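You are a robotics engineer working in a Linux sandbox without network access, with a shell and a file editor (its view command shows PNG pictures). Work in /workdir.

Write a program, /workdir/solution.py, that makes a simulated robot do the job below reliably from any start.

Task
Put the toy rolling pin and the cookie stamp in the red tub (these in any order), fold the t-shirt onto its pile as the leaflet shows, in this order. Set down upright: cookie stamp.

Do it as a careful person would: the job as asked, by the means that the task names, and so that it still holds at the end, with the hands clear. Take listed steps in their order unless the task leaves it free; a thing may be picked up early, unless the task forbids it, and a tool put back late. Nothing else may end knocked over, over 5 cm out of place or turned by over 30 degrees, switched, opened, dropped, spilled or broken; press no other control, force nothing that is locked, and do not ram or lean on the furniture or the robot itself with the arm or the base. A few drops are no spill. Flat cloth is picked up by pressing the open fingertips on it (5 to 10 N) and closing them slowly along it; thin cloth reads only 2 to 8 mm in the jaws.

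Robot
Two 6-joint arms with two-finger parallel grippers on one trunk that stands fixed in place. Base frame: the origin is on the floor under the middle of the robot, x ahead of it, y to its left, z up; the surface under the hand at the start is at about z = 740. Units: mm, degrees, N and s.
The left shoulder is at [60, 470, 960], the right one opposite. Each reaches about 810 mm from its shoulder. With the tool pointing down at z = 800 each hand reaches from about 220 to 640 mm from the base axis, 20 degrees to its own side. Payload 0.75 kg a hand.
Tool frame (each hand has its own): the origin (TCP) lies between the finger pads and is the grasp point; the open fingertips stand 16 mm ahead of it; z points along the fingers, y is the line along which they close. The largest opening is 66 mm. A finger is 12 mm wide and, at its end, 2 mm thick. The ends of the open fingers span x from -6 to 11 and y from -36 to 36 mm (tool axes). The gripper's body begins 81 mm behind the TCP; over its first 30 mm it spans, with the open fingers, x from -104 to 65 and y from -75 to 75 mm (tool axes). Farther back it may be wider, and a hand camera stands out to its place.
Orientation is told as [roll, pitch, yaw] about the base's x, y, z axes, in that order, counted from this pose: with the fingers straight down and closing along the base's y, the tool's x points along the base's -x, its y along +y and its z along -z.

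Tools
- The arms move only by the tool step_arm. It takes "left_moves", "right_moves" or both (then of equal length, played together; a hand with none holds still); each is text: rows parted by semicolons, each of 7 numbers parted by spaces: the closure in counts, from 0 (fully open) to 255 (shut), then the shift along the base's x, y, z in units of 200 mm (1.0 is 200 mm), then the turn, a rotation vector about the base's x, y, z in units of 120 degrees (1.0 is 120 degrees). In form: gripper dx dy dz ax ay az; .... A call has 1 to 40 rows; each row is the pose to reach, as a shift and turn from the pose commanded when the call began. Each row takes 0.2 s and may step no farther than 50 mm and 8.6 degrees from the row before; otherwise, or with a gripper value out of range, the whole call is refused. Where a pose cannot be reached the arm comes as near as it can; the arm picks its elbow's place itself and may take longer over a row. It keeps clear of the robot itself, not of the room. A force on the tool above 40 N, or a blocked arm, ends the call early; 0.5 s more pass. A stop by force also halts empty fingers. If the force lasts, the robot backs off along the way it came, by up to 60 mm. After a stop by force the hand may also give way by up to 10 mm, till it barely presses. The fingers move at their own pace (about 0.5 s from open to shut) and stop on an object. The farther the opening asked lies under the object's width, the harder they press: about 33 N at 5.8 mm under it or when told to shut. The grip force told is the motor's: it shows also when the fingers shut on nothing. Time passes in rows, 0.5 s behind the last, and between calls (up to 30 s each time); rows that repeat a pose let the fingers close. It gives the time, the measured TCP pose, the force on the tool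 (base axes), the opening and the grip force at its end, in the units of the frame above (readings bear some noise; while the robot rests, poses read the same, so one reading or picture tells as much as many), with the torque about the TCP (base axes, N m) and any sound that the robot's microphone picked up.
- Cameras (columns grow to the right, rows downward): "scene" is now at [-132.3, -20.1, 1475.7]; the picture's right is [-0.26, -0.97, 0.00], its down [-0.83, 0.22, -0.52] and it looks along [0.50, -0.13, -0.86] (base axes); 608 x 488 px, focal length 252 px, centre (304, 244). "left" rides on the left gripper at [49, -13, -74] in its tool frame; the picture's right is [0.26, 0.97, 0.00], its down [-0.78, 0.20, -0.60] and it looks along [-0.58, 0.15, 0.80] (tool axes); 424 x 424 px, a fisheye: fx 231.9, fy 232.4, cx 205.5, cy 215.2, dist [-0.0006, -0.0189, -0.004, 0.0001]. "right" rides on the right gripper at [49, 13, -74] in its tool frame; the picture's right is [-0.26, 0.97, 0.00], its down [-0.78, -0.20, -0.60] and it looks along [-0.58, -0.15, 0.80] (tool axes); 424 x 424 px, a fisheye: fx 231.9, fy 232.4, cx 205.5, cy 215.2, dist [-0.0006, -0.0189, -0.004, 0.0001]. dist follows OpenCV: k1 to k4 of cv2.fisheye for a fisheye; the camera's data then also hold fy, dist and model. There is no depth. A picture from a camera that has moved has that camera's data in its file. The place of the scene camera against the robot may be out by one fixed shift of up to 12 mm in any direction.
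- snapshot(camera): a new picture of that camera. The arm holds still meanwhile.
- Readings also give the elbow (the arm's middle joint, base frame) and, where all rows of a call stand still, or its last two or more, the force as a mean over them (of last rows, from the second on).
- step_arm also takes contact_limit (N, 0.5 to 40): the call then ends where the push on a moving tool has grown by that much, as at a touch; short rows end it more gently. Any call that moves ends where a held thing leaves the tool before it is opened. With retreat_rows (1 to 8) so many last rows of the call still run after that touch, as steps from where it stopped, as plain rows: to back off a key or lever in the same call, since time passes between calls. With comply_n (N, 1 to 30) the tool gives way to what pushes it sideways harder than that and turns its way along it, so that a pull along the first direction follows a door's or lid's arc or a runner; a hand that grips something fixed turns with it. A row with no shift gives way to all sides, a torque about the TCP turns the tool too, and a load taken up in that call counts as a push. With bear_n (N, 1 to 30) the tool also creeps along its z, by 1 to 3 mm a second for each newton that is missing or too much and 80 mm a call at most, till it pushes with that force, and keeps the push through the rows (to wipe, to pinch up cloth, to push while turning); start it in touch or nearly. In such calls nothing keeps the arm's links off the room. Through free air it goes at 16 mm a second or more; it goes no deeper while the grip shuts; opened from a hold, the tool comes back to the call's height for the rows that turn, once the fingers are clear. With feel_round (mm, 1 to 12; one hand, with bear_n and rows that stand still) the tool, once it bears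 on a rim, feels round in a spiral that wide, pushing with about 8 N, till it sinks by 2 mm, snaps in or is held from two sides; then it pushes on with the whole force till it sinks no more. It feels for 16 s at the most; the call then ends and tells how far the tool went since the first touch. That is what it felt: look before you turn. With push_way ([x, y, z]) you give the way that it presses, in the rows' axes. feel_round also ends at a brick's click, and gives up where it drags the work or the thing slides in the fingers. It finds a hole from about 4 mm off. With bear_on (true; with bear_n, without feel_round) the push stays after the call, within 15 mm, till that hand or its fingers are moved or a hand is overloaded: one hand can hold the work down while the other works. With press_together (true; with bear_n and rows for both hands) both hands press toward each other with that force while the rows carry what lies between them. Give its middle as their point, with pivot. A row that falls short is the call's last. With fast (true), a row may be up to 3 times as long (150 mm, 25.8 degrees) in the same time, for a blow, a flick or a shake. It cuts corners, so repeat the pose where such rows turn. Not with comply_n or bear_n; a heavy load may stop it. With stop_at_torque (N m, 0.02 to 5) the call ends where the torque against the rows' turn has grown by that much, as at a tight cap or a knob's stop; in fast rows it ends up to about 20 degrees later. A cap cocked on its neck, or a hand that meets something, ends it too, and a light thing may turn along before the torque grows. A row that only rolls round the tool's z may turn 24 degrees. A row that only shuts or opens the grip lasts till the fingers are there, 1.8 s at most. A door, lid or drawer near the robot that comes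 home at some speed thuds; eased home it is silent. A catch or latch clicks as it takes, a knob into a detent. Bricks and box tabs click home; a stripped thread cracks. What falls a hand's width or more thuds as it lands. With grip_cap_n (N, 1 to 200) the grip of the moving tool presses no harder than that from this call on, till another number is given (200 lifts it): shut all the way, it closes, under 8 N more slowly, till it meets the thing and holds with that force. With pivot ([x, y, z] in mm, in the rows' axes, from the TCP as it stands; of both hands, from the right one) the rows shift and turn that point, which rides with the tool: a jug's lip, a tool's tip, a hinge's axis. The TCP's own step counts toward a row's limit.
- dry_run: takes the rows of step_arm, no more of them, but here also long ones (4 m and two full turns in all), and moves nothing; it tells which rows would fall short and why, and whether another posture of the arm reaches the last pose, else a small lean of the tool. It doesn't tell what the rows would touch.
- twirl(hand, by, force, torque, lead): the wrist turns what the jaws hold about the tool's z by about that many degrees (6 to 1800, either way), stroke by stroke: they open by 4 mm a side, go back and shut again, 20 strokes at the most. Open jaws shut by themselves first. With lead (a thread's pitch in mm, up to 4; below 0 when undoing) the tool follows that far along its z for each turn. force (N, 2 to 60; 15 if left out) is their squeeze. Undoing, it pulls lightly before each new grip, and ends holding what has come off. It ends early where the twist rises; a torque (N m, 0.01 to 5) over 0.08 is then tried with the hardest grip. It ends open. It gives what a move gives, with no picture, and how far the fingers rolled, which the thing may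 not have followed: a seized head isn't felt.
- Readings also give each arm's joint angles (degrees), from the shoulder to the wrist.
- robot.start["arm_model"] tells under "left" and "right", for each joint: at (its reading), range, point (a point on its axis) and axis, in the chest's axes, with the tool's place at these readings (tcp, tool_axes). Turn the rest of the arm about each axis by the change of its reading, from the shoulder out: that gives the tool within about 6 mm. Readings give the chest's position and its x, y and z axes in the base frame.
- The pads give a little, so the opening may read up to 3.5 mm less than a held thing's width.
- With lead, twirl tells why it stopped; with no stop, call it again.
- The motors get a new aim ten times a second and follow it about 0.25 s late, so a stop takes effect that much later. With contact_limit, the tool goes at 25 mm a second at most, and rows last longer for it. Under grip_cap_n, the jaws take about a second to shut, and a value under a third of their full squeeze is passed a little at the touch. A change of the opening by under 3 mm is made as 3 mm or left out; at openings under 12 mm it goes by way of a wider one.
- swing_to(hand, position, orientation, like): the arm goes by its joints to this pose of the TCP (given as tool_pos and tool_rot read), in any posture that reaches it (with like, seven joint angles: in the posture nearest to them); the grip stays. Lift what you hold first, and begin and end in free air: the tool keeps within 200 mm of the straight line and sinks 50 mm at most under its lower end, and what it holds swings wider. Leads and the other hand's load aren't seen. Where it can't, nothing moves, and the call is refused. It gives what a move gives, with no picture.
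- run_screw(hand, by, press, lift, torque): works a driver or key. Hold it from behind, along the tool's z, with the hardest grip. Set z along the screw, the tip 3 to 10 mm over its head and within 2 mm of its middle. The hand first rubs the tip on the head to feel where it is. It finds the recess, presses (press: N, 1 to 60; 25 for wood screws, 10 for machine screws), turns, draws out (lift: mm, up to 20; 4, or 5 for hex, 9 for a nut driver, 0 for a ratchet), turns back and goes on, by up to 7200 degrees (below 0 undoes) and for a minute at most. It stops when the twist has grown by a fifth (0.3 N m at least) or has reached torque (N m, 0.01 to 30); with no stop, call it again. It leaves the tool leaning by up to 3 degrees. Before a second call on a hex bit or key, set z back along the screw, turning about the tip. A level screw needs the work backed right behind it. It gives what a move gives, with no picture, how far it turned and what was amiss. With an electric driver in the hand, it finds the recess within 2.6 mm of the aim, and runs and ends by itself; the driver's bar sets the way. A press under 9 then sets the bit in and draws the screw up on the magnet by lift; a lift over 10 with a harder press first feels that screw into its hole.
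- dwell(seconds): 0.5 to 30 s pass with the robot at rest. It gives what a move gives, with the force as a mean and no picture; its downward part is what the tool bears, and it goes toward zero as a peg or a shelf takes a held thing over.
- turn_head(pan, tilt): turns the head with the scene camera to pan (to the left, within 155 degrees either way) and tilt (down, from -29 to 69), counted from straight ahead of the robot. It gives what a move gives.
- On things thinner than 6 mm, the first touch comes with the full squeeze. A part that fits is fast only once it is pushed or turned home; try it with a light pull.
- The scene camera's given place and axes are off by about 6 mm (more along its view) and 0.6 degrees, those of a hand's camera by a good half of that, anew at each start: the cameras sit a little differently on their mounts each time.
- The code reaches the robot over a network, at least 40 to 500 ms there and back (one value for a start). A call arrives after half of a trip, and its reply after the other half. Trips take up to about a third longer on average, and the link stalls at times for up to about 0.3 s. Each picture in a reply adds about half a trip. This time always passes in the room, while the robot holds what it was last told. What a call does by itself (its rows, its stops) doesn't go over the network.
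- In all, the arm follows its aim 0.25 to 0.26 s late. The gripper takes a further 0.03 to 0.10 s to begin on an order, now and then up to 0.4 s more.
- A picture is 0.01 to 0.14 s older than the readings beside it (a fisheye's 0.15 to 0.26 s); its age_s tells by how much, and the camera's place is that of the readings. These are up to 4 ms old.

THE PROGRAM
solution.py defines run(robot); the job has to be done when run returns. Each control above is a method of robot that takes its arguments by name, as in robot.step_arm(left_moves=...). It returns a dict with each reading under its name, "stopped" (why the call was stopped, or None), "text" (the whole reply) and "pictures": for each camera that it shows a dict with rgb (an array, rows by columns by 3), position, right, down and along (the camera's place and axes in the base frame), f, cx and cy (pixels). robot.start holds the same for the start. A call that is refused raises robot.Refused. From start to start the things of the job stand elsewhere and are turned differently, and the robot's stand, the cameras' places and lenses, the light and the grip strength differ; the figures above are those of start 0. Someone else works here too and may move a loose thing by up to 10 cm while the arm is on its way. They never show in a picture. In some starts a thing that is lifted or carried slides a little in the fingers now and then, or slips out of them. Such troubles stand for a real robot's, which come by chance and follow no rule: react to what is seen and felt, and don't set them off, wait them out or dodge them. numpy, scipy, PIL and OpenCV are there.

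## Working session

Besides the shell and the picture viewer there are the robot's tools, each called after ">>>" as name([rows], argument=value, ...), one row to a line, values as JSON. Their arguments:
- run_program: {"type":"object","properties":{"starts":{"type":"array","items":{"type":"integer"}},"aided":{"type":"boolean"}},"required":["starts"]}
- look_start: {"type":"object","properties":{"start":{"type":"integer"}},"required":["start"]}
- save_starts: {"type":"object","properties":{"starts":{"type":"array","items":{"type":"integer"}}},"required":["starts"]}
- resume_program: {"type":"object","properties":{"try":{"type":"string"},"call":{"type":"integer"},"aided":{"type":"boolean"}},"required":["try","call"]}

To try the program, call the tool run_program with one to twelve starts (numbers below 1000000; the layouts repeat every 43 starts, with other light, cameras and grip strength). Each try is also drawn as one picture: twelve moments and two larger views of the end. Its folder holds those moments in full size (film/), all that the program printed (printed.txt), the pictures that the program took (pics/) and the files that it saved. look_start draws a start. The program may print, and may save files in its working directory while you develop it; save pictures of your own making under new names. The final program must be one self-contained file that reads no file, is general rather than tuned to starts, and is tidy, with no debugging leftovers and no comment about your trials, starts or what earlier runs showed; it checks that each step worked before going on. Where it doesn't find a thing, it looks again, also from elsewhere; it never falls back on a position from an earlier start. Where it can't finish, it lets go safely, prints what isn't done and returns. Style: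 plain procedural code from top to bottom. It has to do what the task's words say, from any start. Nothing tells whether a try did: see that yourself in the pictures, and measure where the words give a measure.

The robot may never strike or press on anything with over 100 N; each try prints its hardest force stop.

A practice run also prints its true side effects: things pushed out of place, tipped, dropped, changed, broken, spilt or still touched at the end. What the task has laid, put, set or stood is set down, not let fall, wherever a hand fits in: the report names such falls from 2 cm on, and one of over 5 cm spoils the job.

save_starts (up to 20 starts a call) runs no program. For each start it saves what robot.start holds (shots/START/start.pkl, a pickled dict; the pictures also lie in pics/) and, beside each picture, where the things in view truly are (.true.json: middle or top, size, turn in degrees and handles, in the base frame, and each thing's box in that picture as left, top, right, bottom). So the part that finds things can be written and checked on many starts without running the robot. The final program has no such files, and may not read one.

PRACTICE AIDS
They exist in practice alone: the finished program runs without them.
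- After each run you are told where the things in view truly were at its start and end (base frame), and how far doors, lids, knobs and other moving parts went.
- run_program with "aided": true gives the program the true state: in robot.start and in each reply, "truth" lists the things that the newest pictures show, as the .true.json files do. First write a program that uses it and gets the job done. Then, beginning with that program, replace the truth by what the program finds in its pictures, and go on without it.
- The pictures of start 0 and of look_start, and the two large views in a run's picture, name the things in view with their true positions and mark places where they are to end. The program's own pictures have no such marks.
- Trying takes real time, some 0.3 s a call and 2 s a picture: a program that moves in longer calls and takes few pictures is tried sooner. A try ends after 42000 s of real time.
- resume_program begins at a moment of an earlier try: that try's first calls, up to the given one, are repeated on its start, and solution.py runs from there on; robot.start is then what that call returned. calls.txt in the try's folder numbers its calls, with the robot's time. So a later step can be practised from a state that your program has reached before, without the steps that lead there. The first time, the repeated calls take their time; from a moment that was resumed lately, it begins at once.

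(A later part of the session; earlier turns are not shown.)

```bash
cd /workdir; ls runs/004_start1 runs/004_start1/*/; grep -E "^right |right_tool|right_wrist|stopp|time_s|right_joint" runs/004_start1/printed.txt; cat runs/004_start1/calls.txt | cut -c1-200
```

```text
runs/004_start1:
calls.txt
film
film.png
pics
printed.txt
solution.py

runs/004_start1/film/:
00_0s.png
01_0s.png
02_6s.png
03_6s.png
04_6s.png
05_12s.png
06_12s.png
07_16s.png
08_16s.png
09_16s.png
10_16s.png
11_16s.png

runs/004_start1/pics/:
000_left.json
000_left.png
000_right.json
000_right.png
000_scene.json
000_scene.png
002_right.json
002_right.png
005_right.json
005_right.png
007_right.json
007_right.png
009_right.json
009_right.png
011_right.json
011_right.png
014_right.json
014_right.png
017_scene.json
017_scene.png
right [400, -430, 1000] [0, -30, 0]
time_s: 3.5
right_tool_pos: [400.5, -430.7, 1000.4]
right_tool_rot: [0.7, -28.8, 0.1]
right_wrist_force: [6.2, 1.8, 2.1]
right_joint angles: [8.6, -18.7, 0.0, 125.8, -4.8, 44.5, 10.8]
right joints allow a turn about the tool's z of: [160.0, -180.0]
['stopped', 'text', 'time_s', 'left_tool_pos', 'left_tool_rot', 'left_wrist_force', 'left_torque', 'left_gripper_width', 'left_grip_force', 'left_joint angles', 'left_elbow', 'right_tool_pos', 'right_tool_rot', 'right_wrist_force', 'right_torque', 'right_gripper_width', 'right_grip_force', 'right_joint angles', 'right_elbow', "right joints allow a turn about the tool's z of", 'chest position', 'chest axes', 'head pan, tilt', 'truth', 'pictures'] []
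taken dict_keys(['stopped', 'text', 'taken', 'truth', 'pictures'])
right [520, -430, 900] [0, -45, 0]
time_s: 5.7
right_tool_pos: [513.1, -432.7, 902.0]
right_tool_rot: [1.5, -44.1, -0.3]
right_wrist_force: [-5.2, 0.0, 2.5]
right_joint angles: [6.0, 7.2, 0.0, 125.8, -44.1, 4.1, 48.4]
right joints allow a turn about the tool's z of: [120.0, -250.0]
['stopped', 'text', 'time_s', 'left_tool_pos', 'left_tool_rot', 'left_wrist_force', 'left_torque', 'left_gripper_width', 'left_grip_force', 'left_joint angles', 'left_elbow', 'right_tool_pos', 'right_tool_rot', 'right_wrist_force', 'right_torque', 'right_gripper_width', 'right_grip_force', 'right_joint angles', 'right_elbow', "right joints allow a turn about the tool's z of", 'chest position', 'chest axes', 'head pan, tilt', 'truth', 'pictures'] []
right [560, -370, 910] [0, -45, 0]
time_s: 7.0
right_tool_pos: [554.5, -373.9, 913.6]
right_tool_rot: [1.2, -44.7, 0.0]
right_wrist_force: [-5.8, -1.7, 1.4]
right_joint angles: [14.6, 13.4, 0.0, 114.0, -46.8, 12.4, 56.5]
right joints allow a turn about the tool's z of: [120.0, -230.0]
['stopped', 'text', 'time_s', 'left_tool_pos', 'left_tool_rot', 'left_wrist_force', 'left_torque', 'left_gripper_width', 'left_grip_force', 'left_joint angles', 'left_elbow', 'right_tool_pos', 'right_tool_rot', 'right_wrist_force', 'right_torque', 'right_gripper_width', 'right_grip_force', 'right_joint angles', 'right_elbow', "right joints allow a turn about the tool's z of", 'chest position', 'chest axes', 'head pan, tilt', 'truth', 'pictures'] []
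right [560, -480, 910] [0, -45, 0]
time_s: 8.6
right_tool_pos: [558.5, -479.7, 903.1]
right_tool_rot: [0.7, -43.5, 0.8]
right_wrist_force: [6.5, -0.4, -1.6]
right_joint angles: [-2.2, 13.7, 0.0, 115.5, 20.9, 7.9, -23.0]
right joints allow a turn about the tool's z of: [200.0, -150.0]
['stopped', 'text', 'time_s', 'left_tool_pos', 'left_tool_rot', 'left_wrist_force', 'left_torque', 'left_gripper_width', 'left_grip_force', 'left_joint angles', 'left_elbow', 'right_tool_pos', 'right_tool_rot', 'right_wrist_force', 'right_torque', 'right_gripper_width', 'right_grip_force', 'right_joint angles', 'right_elbow', "right joints allow a turn about the tool's z of", 'chest position', 'chest axes', 'head pan, tilt', 'truth', 'pictures'] []
right [560, -430, 860] [0, -45, 0]
time_s: 9.8
right_tool_pos: [559.1, -454.0, 889.2]
right_tool_rot: [1.8, -45.2, -0.4]
right_wrist_force: [1.2, -1.6, 2.7]
right_joint angles: [1.7, 15.4, 0.0, 117.3, 9.8, 2.2, -8.4]
right hand out of reach, approached as far as the arm can: row 2 (row 2: the arm can't take that pose from this posture; short by 6.0 mm and 0.0 degrees)
right joints allow a turn about the tool's z of: [200.0, -220.0]
['stopped', 'text', 'time_s', 'left_tool_pos', 'left_tool_rot', 'left_wrist_force', 'left_torque', 'left_gripper_width', 'left_grip_force', 'left_joint angles', 'left_elbow', 'right_tool_pos', 'right_tool_rot', 'right_wrist_force', 'right_torque', 'right_gripper_width', 'right_grip_force', 'right_joint angles', 'right_elbow', 'right hand out of reach, approached as far as the arm can', "right joints allow a turn about the tool's z of", 'chest position', 'chest axes', 'head pan, tilt', 'truth', 'pictures'] []
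right [400, -430, 1000] [0, 0, 0]
time_s: 12.2
right_tool_pos: [401.2, -452.1, 1015.3]
right_tool_rot: [1.3, 1.6, 0.0]
right_wrist_force: [0.9, 0.2, -4.1]
right_joint angles: [2.2, -1.7, 0.0, 100.7, 1.4, 82.6, 2.0]
right joints allow a turn about the tool's z of: [170.0, -170.0]
['stopped', 'text', 'time_s', 'left_tool_pos', 'left_tool_rot', 'left_wrist_force', 'left_torque', 'left_gripper_width', 'left_grip_force', 'left_joint angles', 'left_elbow', 'right_tool_pos', 'right_tool_rot', 'right_wrist_force', 'right_torque', 'right_gripper_width', 'right_grip_force', 'right_joint angles', 'right_elbow', "right joints allow a turn about the tool's z of", 'chest position', 'chest axes', 'head pan, tilt', 'truth', 'pictures'] []
right [300, -600, 1000] [0, 0, 0]
time_s: 14.3
right_tool_pos: [304.7, -621.7, 1022.3]
right_tool_rot: [2.1, 0.7, 0.0]
right_wrist_force: [5.1, -2.3, 1.5]
right_joint angles: [-32.8, -11.8, 0.0, 110.2, 1.4, 83.3, -33.0]
right joints allow a turn about the tool's z of: [200.0, -140.0]
['stopped', 'text', 'time_s', 'left_tool_pos', 'left_tool_rot', 'left_wrist_force', 'left_torque', 'left_gripper_width', 'left_grip_force', 'left_joint angles', 'left_elbow', 'right_tool_pos', 'right_tool_rot', 'right_wrist_force', 'right_torque', 'right_gripper_width', 'right_grip_force', 'right_joint angles', 'right_elbow', "right joints allow a turn about the tool's z of", 'chest position', 'chest axes', 'head pan, tilt', 'truth', 'pictures'] []
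time_s: 15.7
right_tool_pos: [303.4, -622.9, 1022.2]
right_tool_rot: [2.1, 0.7, -0.1]
right_wrist_force: [4.9, -2.0, 0.4]
right_joint angles: [-33.1, -11.8, 0.0, 110.3, 1.4, 83.3, -33.2]
1 3.5 s step_arm
2 3.6 s snapshot
3 5.7 s step_arm
4 5.8 s snapshot
5 7.0 s step_arm
6 7.2 s snapshot
7 8.6 s step_arm
8 8.7 s snapshot
9 9.8 s step_arm
10 9.9 s snapshot
11 12.2 s step_arm
12 12.3 s snapshot
13 14.3 s step_arm
14 15.7 s turn_head
15 15.8 s snapshot
```

View /workdir/runs/004_start1/film.png

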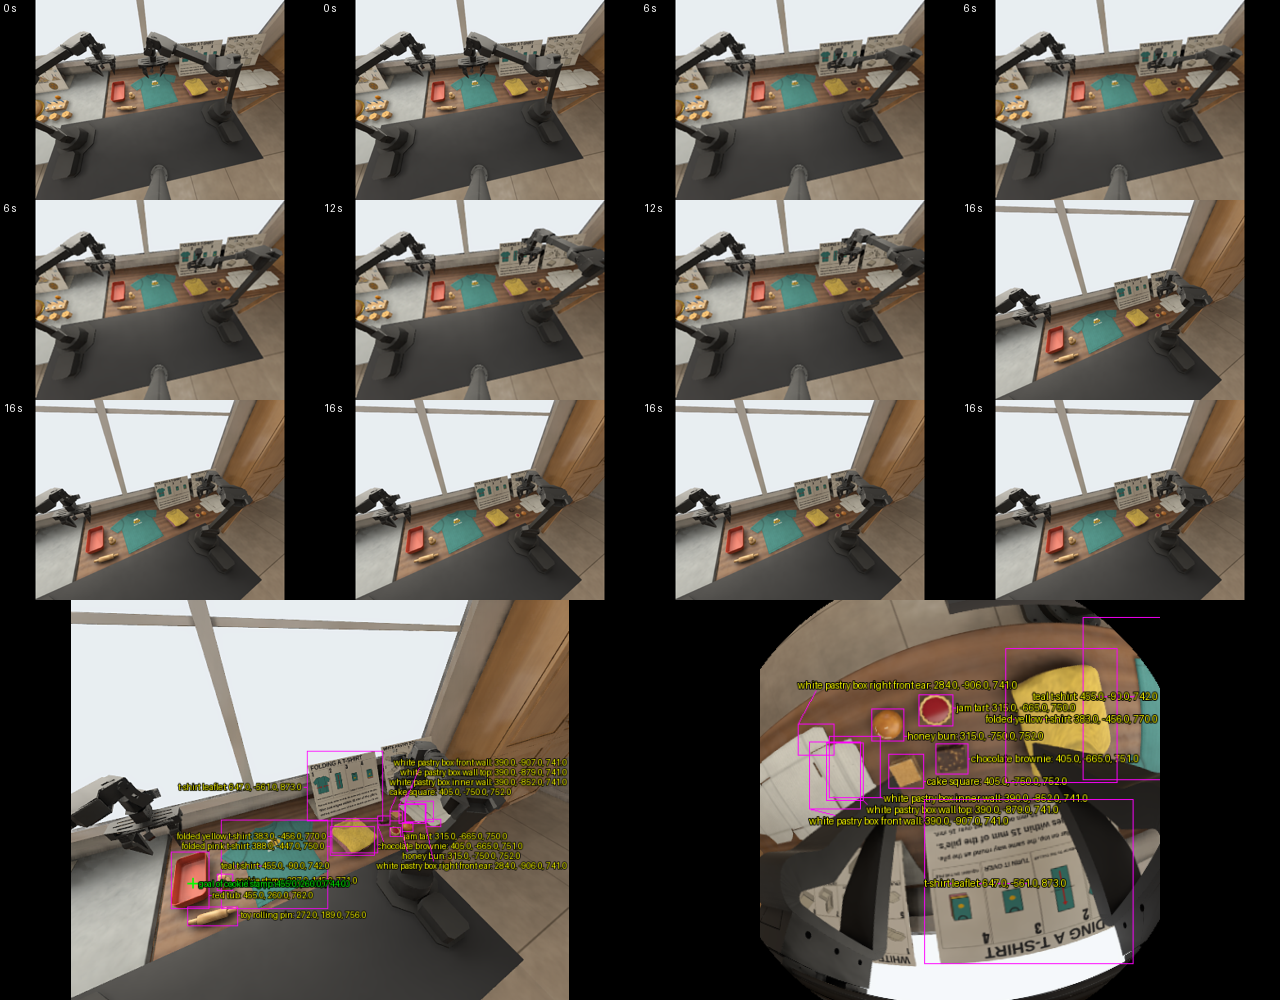

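```bash
cd /workdir; python3 -c "
import cv2,numpy as np
ims=[cv2.resize(cv2.imread(f'runs/004_start1/pics/{n:03d}_right.png')[::-1,::-1],None,fx=2,fy=2,interpolation=cv2.INTER_CUBIC) for n in (2,5,9,14)]
cv2.imwrite('v/a.png',np.vstack([np.hstack(ims[:2]),np.hstack(ims[2:])]))"
```

```text
(no output)
```

View /workdir/v/a.png

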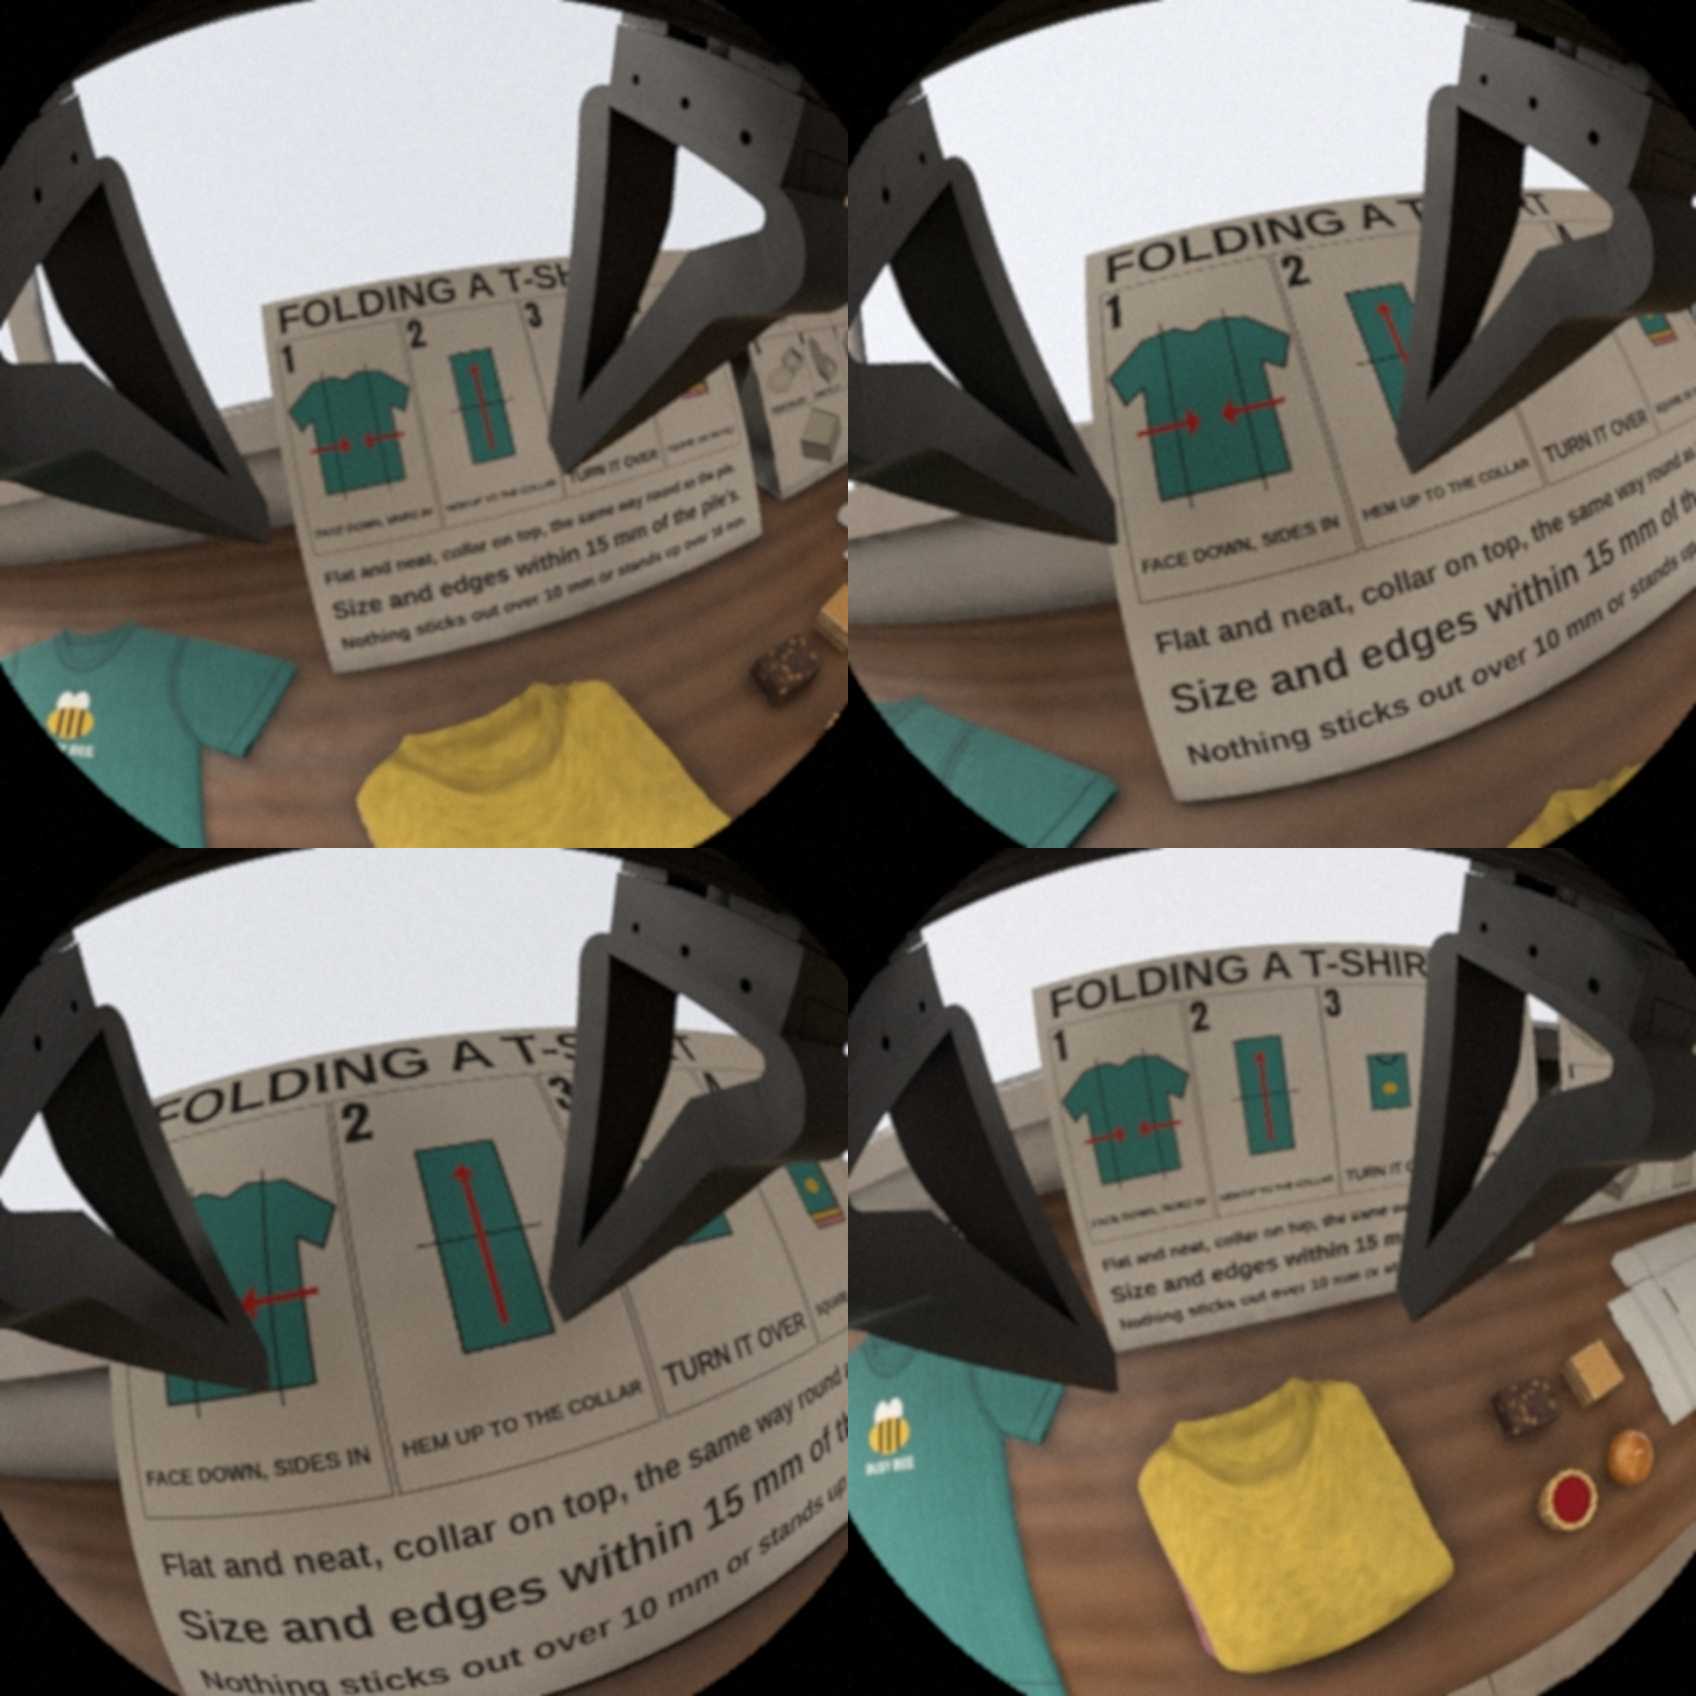

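```bash
cd /workdir; which gcc g++ cc clang rustc; cat > dev.py <<'E'
import json,pickle,glob,os,numpy as np,cv2
def load(path):
    c=json.load(open(path.replace('.png','.json')))
    for k in ('position','right','down','along'): c[k]=np.array(c[k],float)
    c['rgb']=cv2.imread(path)[:,:,::-1].copy()
    return c
def project(c,P):
    d=np.asarray(P,float)-c['position']
    x,y,z=d@c['right'],d@c['down'],d@c['along']
    if c.get('model')=='fisheye':
        r=np.hypot(x,y)+1e-9; t=np.arctan2(r,z); k=c['dist']
        td=t*(1+k[0]*t**2+k[1]*t**4+k[2]*t**6+k[3]*t**8)
        td=np.where(t>1.4,9,td)
        return np.stack([c['cx']+c['f']*td*x/r,c['cy']+c['fy']*td*y/r],-1)
    z=np.maximum(z,1)
    return np.stack([c['cx']+c['f']*x/z,c['cy']+c['f']*y/z],-1)
def top(c,z=742,x0=150,x1=850,y0=-800,y1=400,s=1.0,grid=True):
    X,Y=np.meshgrid(np.arange(x1,x0,-s),np.arange(y1,y0,-s),indexing='ij')
    uv=project(c,np.stack([X,Y,np.full_like(X,z)],-1)).astype(np.float32)
    im=cv2.remap(c['rgb'],uv[...,0],uv[...,1],cv2.INTER_CUBIC)[:,:,::-1].copy()
    if grid:
        o=im.copy()
        for x in range(int(np.ceil(x0/100))*100,int(x1),100):
            r=int((x1-x)/s); cv2.line(o,(0,r),(im.shape[1],r),(255,255,255),1); cv2.putText(im,str(x),(0,r-2),0,.4,(0,255,255),1)
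        for y in range(int(np.ceil(y0/100))*100,int(y1),100):
            r=int((y1-y)/s); cv2.line(o,(r,0),(r,im.shape[0]),(255,255,255),1); cv2.putText(im,str(y),(r+2,12),0,.4,(0,255,255),1)
        im=cv2.addWeighted(im,.8,o,.2,0)
    return im
def grid(ims,n):
    h=max(i.shape[0] for i in ims); w=max(i.shape[1] for i in ims)
    ims=[np.pad(i,((0,h-i.shape[0]),(0,w-i.shape[1]),(0,0))) for i in ims]
    while len(ims)%n: ims.append(np.zeros_like(ims[0]))
    return np.vstack([np.hstack(ims[i:i+n]) for i in range(0,len(ims),n)])
E
python3 -c "
from dev import *
c=load('runs/004_start1/pics/017_scene.png')
a=top(c,x0=50,y0=-900)
b=cv2.resize(cv2.imread('runs/004_start1/pics/011_right.png')[::-1,::-1],None,fx=1.6,fy=1.6,interpolation=cv2.INTER_CUBIC)
d=cv2.resize(cv2.imread('runs/004_start1/pics/009_right.png')[::-1,::-1],None,fx=1.6,fy=1.6,interpolation=cv2.INTER_CUBIC)
cv2.imwrite('v/a.png',grid([a,np.hstack([b,d])],1))"
```

```text
which: no gcc in (/usr/local/sbin:/usr/local/bin:/usr/sbin:/usr/bin:/sbin:/bin)
which: no g++ in (/usr/local/sbin:/usr/local/bin:/usr/sbin:/usr/bin:/sbin:/bin)
which: no cc in (/usr/local/sbin:/usr/local/bin:/usr/sbin:/usr/bin:/sbin:/bin)
which: no clang in (/usr/local/sbin:/usr/local/bin:/usr/sbin:/usr/bin:/sbin:/bin)
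which: no rustc in (/usr/local/sbin:/usr/local/bin:/usr/sbin:/usr/bin:/sbin:/bin)
```

View /workdir/v/a.png

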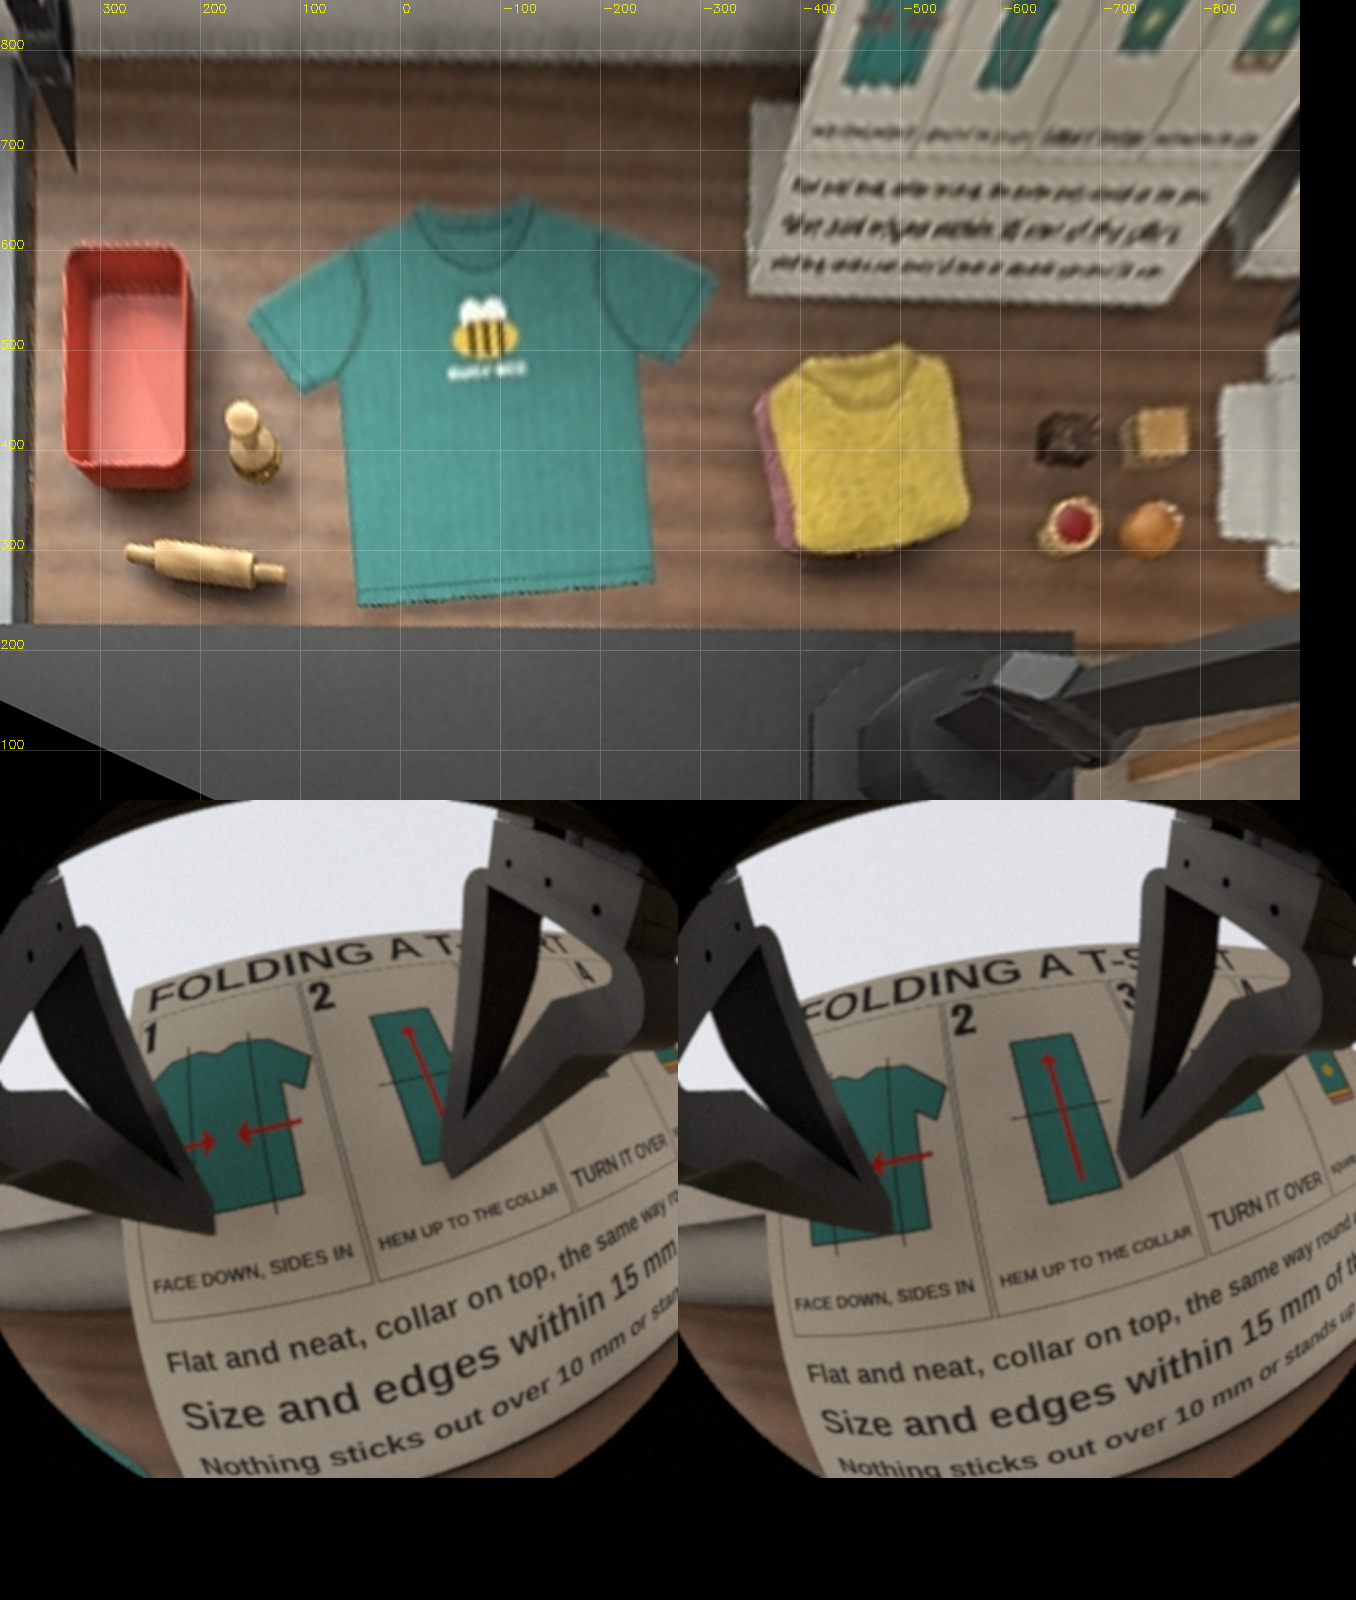

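```bash
cd /workdir; cat > lib.py <<'E'
import numpy as np, cv2, time, json
from scipy.spatial.transform import Rotation as Rot
R0=np.diag([-1.,1,-1])
SH={'left':np.array([60.,470,960]),'right':np.array([60.,-470,960])}
S={}
def rot(rpy): return Rot.from_euler('xyz',rpy,degrees=True).as_matrix()@R0
def rv(v): return Rot.from_rotvec(v,degrees=True).as_matrix()
def A(*x): return np.array(x,float)
def ori(yaw=0,tilt=0,az=0):
    "yaw about vertical, then lean so that the fingers point towards azimuth az"
    a=np.radians(az)
    return rv(A(np.sin(a),-np.cos(a),0)*tilt)@rv([0,0,yaw])@R0
def cnt(w): return int(np.clip(round(255*(1-w/66)),0,255))
def init(robot):
    S['robot']=robot; r=robot.start; S['r']=r; S['t0']=time.time()
    S['cmd']={h:[np.array(r[h+'_tool_pos']),rot(r[h+'_tool_rot']),r[h+'_gripper_width'] if r[h+'_gripper_width']>12 else 0] for h in SH}
def pos(h): return np.array(S['r'][h+'_tool_pos'])
def mat(h): return rot(S['r'][h+'_tool_rot'])
def width(h): return S['r'][h+'_gripper_width']
def sync(h): S['cmd'][h][0]=pos(h); S['cmd'][h][1]=mat(h)
def log(tag,hs):
    r=S['r']
    for h in hs:
        print(f"{r['time_s']:6.1f} [{time.time()-S['t0']:.0f}s] {tag} {h[0]} cmd {np.round(S['cmd'][h][0]).tolist()} at {r[h+'_tool_pos']} rot {r[h+'_tool_rot']} F {r[h+'_wrist_force']} w {r[h+'_gripper_width']} g {r[h+'_grip_force']}", r['stopped'] or '')
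    for l in r['text'].split('\n'):
        if not any(l.startswith(k) for k in ('time_s','left_','right_','chest','head','right joints','left joints','stopped')): print('     >',l)
def play(rows,tag='',**kw):
    n=len(next(iter(rows.values())))
    for i in range(0,n,40):
        args={}
        for h,rr in rows.items():
            p0,Ra,_=S['cmd'][h]
            args[h+'_moves']=';'.join('%d %s'%(cnt(w),' '.join('%.5f'%x for x in np.r_[(p-p0)/200,Rot.from_matrix(R@Ra.T).as_rotvec(degrees=True)/120])) for p,R,w in rr[i:i+40])
        r=S['robot'].step_arm(**args,**kw); S['r']=r
        for h,rr in rows.items(): S['cmd'][h]=list(rr[i:i+40][-1])
        log(tag,rows)
        bad=False
        for h in rows:
            if r['stopped'] or 'bear_n' in kw or (h+' hand out of reach') in r['text']: sync(h); bad=True
        if r['stopped']: break
    return r
def fill(h,way,prev):
    p,R,w=(list(way)+[None,None])[:3]
    return [prev[0] if p is None else np.array(p,float),prev[1] if R is None else R,prev[2] if w is None else w]
def path(ways,step=30,turn=7,tag='',hold=0,**kw):
    "ways: {hand:[(p,R,w),...]} with equally many waypoints"
    rows={h:[] for h in ways}; cur={h:S['cmd'][h] for h in ways}
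    for k in range(len(next(iter(ways.values())))):
        nx={h:fill(h,ways[h][k],cur[h]) for h in ways}
        v={h:Rot.from_matrix(nx[h][1]@cur[h][1].T).as_rotvec(degrees=True) for h in ways}
        n=int(np.ceil(max(max(np.linalg.norm(nx[h][0]-cur[h][0])/step,np.linalg.norm(v[h])/turn,1) for h in ways)))
        for h in ways:
            for i in range(1,n+1):
                t=i/n; rows[h].append((cur[h][0]+t*(nx[h][0]-cur[h][0]),rv(v[h]*t)@cur[h][1],cur[h][2]+t*(nx[h][2]-cur[h][2])))
        cur=nx
    for h in ways: rows[h]+=[rows[h][-1]]*hold
    return play(rows,tag,**kw)
def go(h,p=None,R=None,w=None,**kw): return path({h:[(p,R,w)]},**kw)
def settle(h,p,n=2,tol=2):
    for _ in range(n):
        e=np.array(p)-pos(h)
        if np.linalg.norm(e)<tol: break
        go(h,S['cmd'][h][0]+e,tag='settle')
def squeeze(h,w=0,n=8,bear=7,**kw):
    p,R,w0=S['cmd'][h]
    return play({h:[(p,R,w0)]*3+[(p,R,w0+(w-w0)*i/n) for i in range(1,n+1)]+[(p,R,w)]*2},'squeeze',bear_n=bear,**kw)
def snap(c='scene',tag=''):
    r=S['robot'].snapshot(camera=c)
    for t in r.get('truth',[]) if isinstance(r.get('truth',[]),list) else r['truth'].get('things',[]):
        if 'teal' in t['name']: print('   truth',tag,{k:v for k,v in t.items() if k not in('box','name')})
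    return r['pictures'][c]
def truth(name):
    T=S['robot'].start['truth']
    T=T if isinstance(T,list) else T['things']
    return [t for t in T if t['name']==name][0]
E
cat > mk.sh <<'E'
#!/bin/bash
cat /workdir/lib.py $1 > /workdir/solution.py
E
chmod +x mk.sh
cat > e1.py <<'E'
def run(robot):
    init(robot)
    print(str(robot.start['truth'])[:300])
    h='right'
    go('left',[330,200,900],ori(-60,35,-60))
    p=A(290,-235,790)
    go(h,p+A(0,0,60),ori(0),35); go(h,p); settle(h,p)
    snap('right')
    go(h,p-A(0,0,45),step=5,contact_limit=5,tag='touch')
    snap('right')
    squeeze(h)
    snap('right')
    go(h,S['cmd'][h][0]+A(0,0,60),step=15)
    snap('right');snap('left');snap()
    go(h,[380,-150,900],step=15)
    snap('left');snap()
    go(h,[450,-100,1000],step=15)
    snap('left');snap()
    go(h,[450,-100,1150],step=15)
    snap('left');snap()
E
./mk.sh e1.py
```

```text
(no output)
```

>>> run_program(starts=[1], aided=true)

```text
start 1: the program ran to its end; ended at 28 s after 22 calls; force stops 0; side effects: kid tee is still touched; picture: runs/005_start1/film.png
truly, at the start (base frame, mm): toy rolling pin middle [272.0, 189.0, 756.0], turned -98.0 degrees; kid tub top [455.0, 260.0, 744.0], turned -90.0 degrees; cookie stamp middle [387.0, 145.0, 771.0], turned -105.0 degrees; teal t-shirt middle [455.0, -90.0, 742.0], its own corners (two of the hem, then the upper outer ends) [[237.0, 43.0, 742.0], [264.0, -257.0, 743.0], [576.0, -310.0, 743.0], [536.0, 149.0, 743.0]], the middle of its top edge [634.0, -74.0, 742.0], 100% lying open; red tub middle [455.0, 260.0, 762.0], turned -90.0 degrees
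truly, at the end (base frame, mm): toy rolling pin middle [272.0, 189.0, 756.0], turned -98.0 degrees; kid tub top [455.0, 260.0, 744.0], turned -90.0 degrees; cookie stamp middle [387.0, 145.0, 771.0], turned -105.0 degrees; teal t-shirt middle [486.0, -64.0, 821.0], its own corners (two of the hem, then the upper outer ends) [[392.0, -158.0, 788.0], [434.0, -108.0, 1020.0], [465.0, -121.0, 743.0], [506.0, 136.0, 742.0]], the middle of its top edge [617.0, -81.0, 742.0], 43% lying open; red tub middle [455.0, 260.0, 762.0], turned -90.0 degrees
 [618.0, -81.0, 742.0]}
  22.9 [181s]  r cmd [380.0, -150.0, 900.0] at [375.5, -152.2, 892.8] rot [0.7, -0.8, 0.3] F [-4.7, -5.2, -0.7] w 4.7 g 9.4 
   truth  {'centre': [450.0, -95.0, 758.0], 'corners': [[217.0, 6.0, 752.0], [558.0, -327.0, 743.0], [640.0, -128.0, 742.0], [495.0, 142.0, 743.0]], 'top_z': 888.0, 'own_corners': [[217.0, 6.0, 752.0], [358.0, -162.0, 868.0], [568.0, -318.0, 742.0], [506.0, 136.0, 743.0]], 'lies_open': 0.83, 'neck': [618.0, -81.0, 742.0]}
   truth  {'centre': [450.0, -95.0, 758.0], 'corners': [[217.0, 6.0, 753.0], [558.0, -327.0, 743.0], [640.0, -128.0, 742.0], [495.0, 142.0, 743.0]], 'top_z': 888.0, 'own_corners': [[217.0, 6.0, 753.0], [358.0, -162.0, 868.0], [568.0, -318.0, 742.0], [506.0, 136.0, 743.0]], 'lies_open': 0.83, 'neck': [618.0, -81.0, 742.0]}
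  25.7 [204s]  r cmd [450.0, -100.0, 1000.0] at [448.9, -101.3, 990.7] rot [0.6, -0.6, 0.2] F [-9.3, -8.9, -4.4] w 4.7 g 9.1 
   truth  {'centre': [481.0, -75.0, 791.0], 'corners': [[356.0, 9.0, 745.0], [508.0, -242.0, 741.0], [640.0, -128.0, 742.0], [495.0, 142.0, 743.0]], 'top_z': 986.0, 'own_corners': [[365.0, -121.0, 742.0], [432.0, -111.0, 966.0], [508.0, -242.0, 741.0], [506.0, 136.0, 743.0]], 'lies_open': 0.54, 'neck': [618.0, -81.0, 742.0]}
   truth  {'centre': [482.0, -75.0, 791.0], 'corners': [[356.0, 9.0, 745.0], [508.0, -242.0, 741.0], [640.0, -128.0, 742.0], [495.0, 142.0, 743.0]], 'top_z': 986.0, 'own_corners': [[365.0, -121.0, 742.0], [432.0, -111.0, 966.0], [508.0, -242.0, 741.0], [506.0, 136.0, 743.0]], 'lies_open': 0.54, 'neck': [618.0, -81.0, 742.0]}
  27.4 [216s]  r cmd [450.0, -100.0, 1150.0] at [451.0, -99.6, 1043.7] rot [0.8, -0.7, 0.1] F [-4.5, -4.2, -2.4] w 4.7 g 9.2 
     > right hand out of reach, approached as far as the arm can: row 4 (row 4: the arm is stretched; short by 7.0 mm and 0.0 degrees)
   truth  {'centre': [487.0, -63.0, 821.0], 'corners': [[389.0, -154.0, 798.0], [608.0, -153.0, 751.0], [523.0, 116.0, 742.0], [495.0, 142.0, 743.0]], 'top_z': 1039.0, 'own_corners': [[393.0, -156.0, 788.0], [434.0, -109.0, 1020.0], [479.0, -101.0, 742.0], [506.0, 136.0, 742.0]], 'lies_open': 0.42, 'neck': [617.0, -81.0, 742.0]}
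   truth  {'centre': [486.0, -64.0, 821.0], 'corners': [[388.0, -154.0, 798.0], [609.0, -153.0, 751.0], [523.0, 116.0, 742.0], [495.0, 142.0, 743.0]], 'top_z': 1039.0, 'own_corners': [[392.0, -157.0, 787.0], [434.0, -108.0, 1020.0], [476.0, -112.0, 742.0], [506.0, 136.0, 742.0]], 'lies_open': 0.43, 'neck': [617.0, -81.0, 742.0]}
```

```bash
cd /workdir; cut -c1-220 runs/005_start1/printed.txt | grep -v truth; cat > sheet.py <<'E'
import sys
from dev import *
d=sorted(glob.glob(f'runs/{int(sys.argv[1]):03d}_*'))[0]
sel=sys.argv[2] if len(sys.argv)>2 else 'all'
n=int(sys.argv[3]) if len(sys.argv)>3 else 4
fs=sorted(glob.glob(d+'/pics/*.png'))
fs=[f for f in fs if not os.path.basename(f).startswith('000')]
if sel in('scene','left','right'): fs=[f for f in fs if sel in os.path.basename(f)]
elif sel=='hand': fs=[f for f in fs if 'scene' not in os.path.basename(f)]
elif sel!='all':
    a,b=map(int,sel.split(':')); fs=fs[a:b]
ims=[]
for f in fs:
    if 'scene' in os.path.basename(f):
        c=load(f); u,v=project(c,[460,-190,800]).astype(int); u=min(max(u,110),498); v=min(max(v,110),378)
        im=cv2.resize(c['rgb'][v-106:v+106,u-106:u+106,::-1],(424,424),interpolation=cv2.INTER_CUBIC)
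    else: im=cv2.imread(f)[::-1,::-1].copy()
    cv2.putText(im,os.path.basename(f)[:-4],(2,14),0,.5,(0,255,255),1); ims.append(im)
cv2.imwrite('v/a.png',grid(ims,n)); print(len(ims))
E
python3 sheet.py 5
```

```text
[{'name': 'toy rolling pin', 'centre': [272.0, 189.0, 756.0], 'size': [160.0, 32.0, 32.0], 'yaw': -98.0, 'tilt': 0, 'foot_top_z': [740.0, 772.0]}, {'name': 'kid tub', 'top': [455.0, 260.0, 744.0], 'size': [101.0, 196.0],
   2.6 [2s]  l cmd [330.0, 200.0, 900.0] at [328.8, 199.7, 908.1] rot [-0.5, -35.6, -60.5] F [0.1, 0.0, 2.8] w 66.0 g 0.0 
   5.2 [4s]  r cmd [290.0, -235.0, 850.0] at [288.4, -236.4, 856.7] rot [0.0, 0.1, 0.1] F [2.7, 3.3, 0.8] w 35.0 g 0.0 
   6.2 [4s]  r cmd [290.0, -235.0, 790.0] at [290.0, -234.6, 801.8] rot [0.7, -0.6, 0.1] F [0.6, 1.0, 3.2] w 35.0 g 0.0 
   7.0 [5s] settle r cmd [290.0, -235.0, 778.0] at [289.6, -235.0, 789.6] rot [0.7, -0.6, 0.1] F [0.1, 1.7, 3.5] w 35.0 g 0.0 
   9.5 [14s] touch r cmd [290.0, -235.0, 745.0] at [289.3, -235.2, 758.5] rot [0.8, -0.7, 0.1] F [0.5, -0.8, 4.0] w 35.0 g 0.0 stopped in row 7 (right hand): the force on the tool changed by as much as was asked; the com
  18.1 [133s] squeeze r cmd [289.0, -235.0, 758.0] at [291.8, -233.0, 758.8] rot [1.3, -1.2, 0.3] F [-2.4, -3.3, 10.4] w 4.7 g 9.0 
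  19.8 [155s]  r cmd [292.0, -233.0, 819.0] at [286.7, -238.4, 803.8] rot [-0.4, 0.4, 0.4] F [0.2, -1.2, -4.9] w 4.7 g 9.1 
  22.9 [181s]  r cmd [380.0, -150.0, 900.0] at [375.5, -152.2, 892.8] rot [0.7, -0.8, 0.3] F [-4.7, -5.2, -0.7] w 4.7 g 9.4 
  25.7 [204s]  r cmd [450.0, -100.0, 1000.0] at [448.9, -101.3, 990.7] rot [0.6, -0.6, 0.2] F [-9.3, -8.9, -4.4] w 4.7 g 9.1 
  27.4 [216s]  r cmd [450.0, -100.0, 1150.0] at [451.0, -99.6, 1043.7] rot [0.8, -0.7, 0.1] F [-4.5, -4.2, -2.4] w 4.7 g 9.2 
     > right hand out of reach, approached as far as the arm can: row 4 (row 4: the arm is stretched; short by 7.0 mm and 0.0 degrees)
12
```

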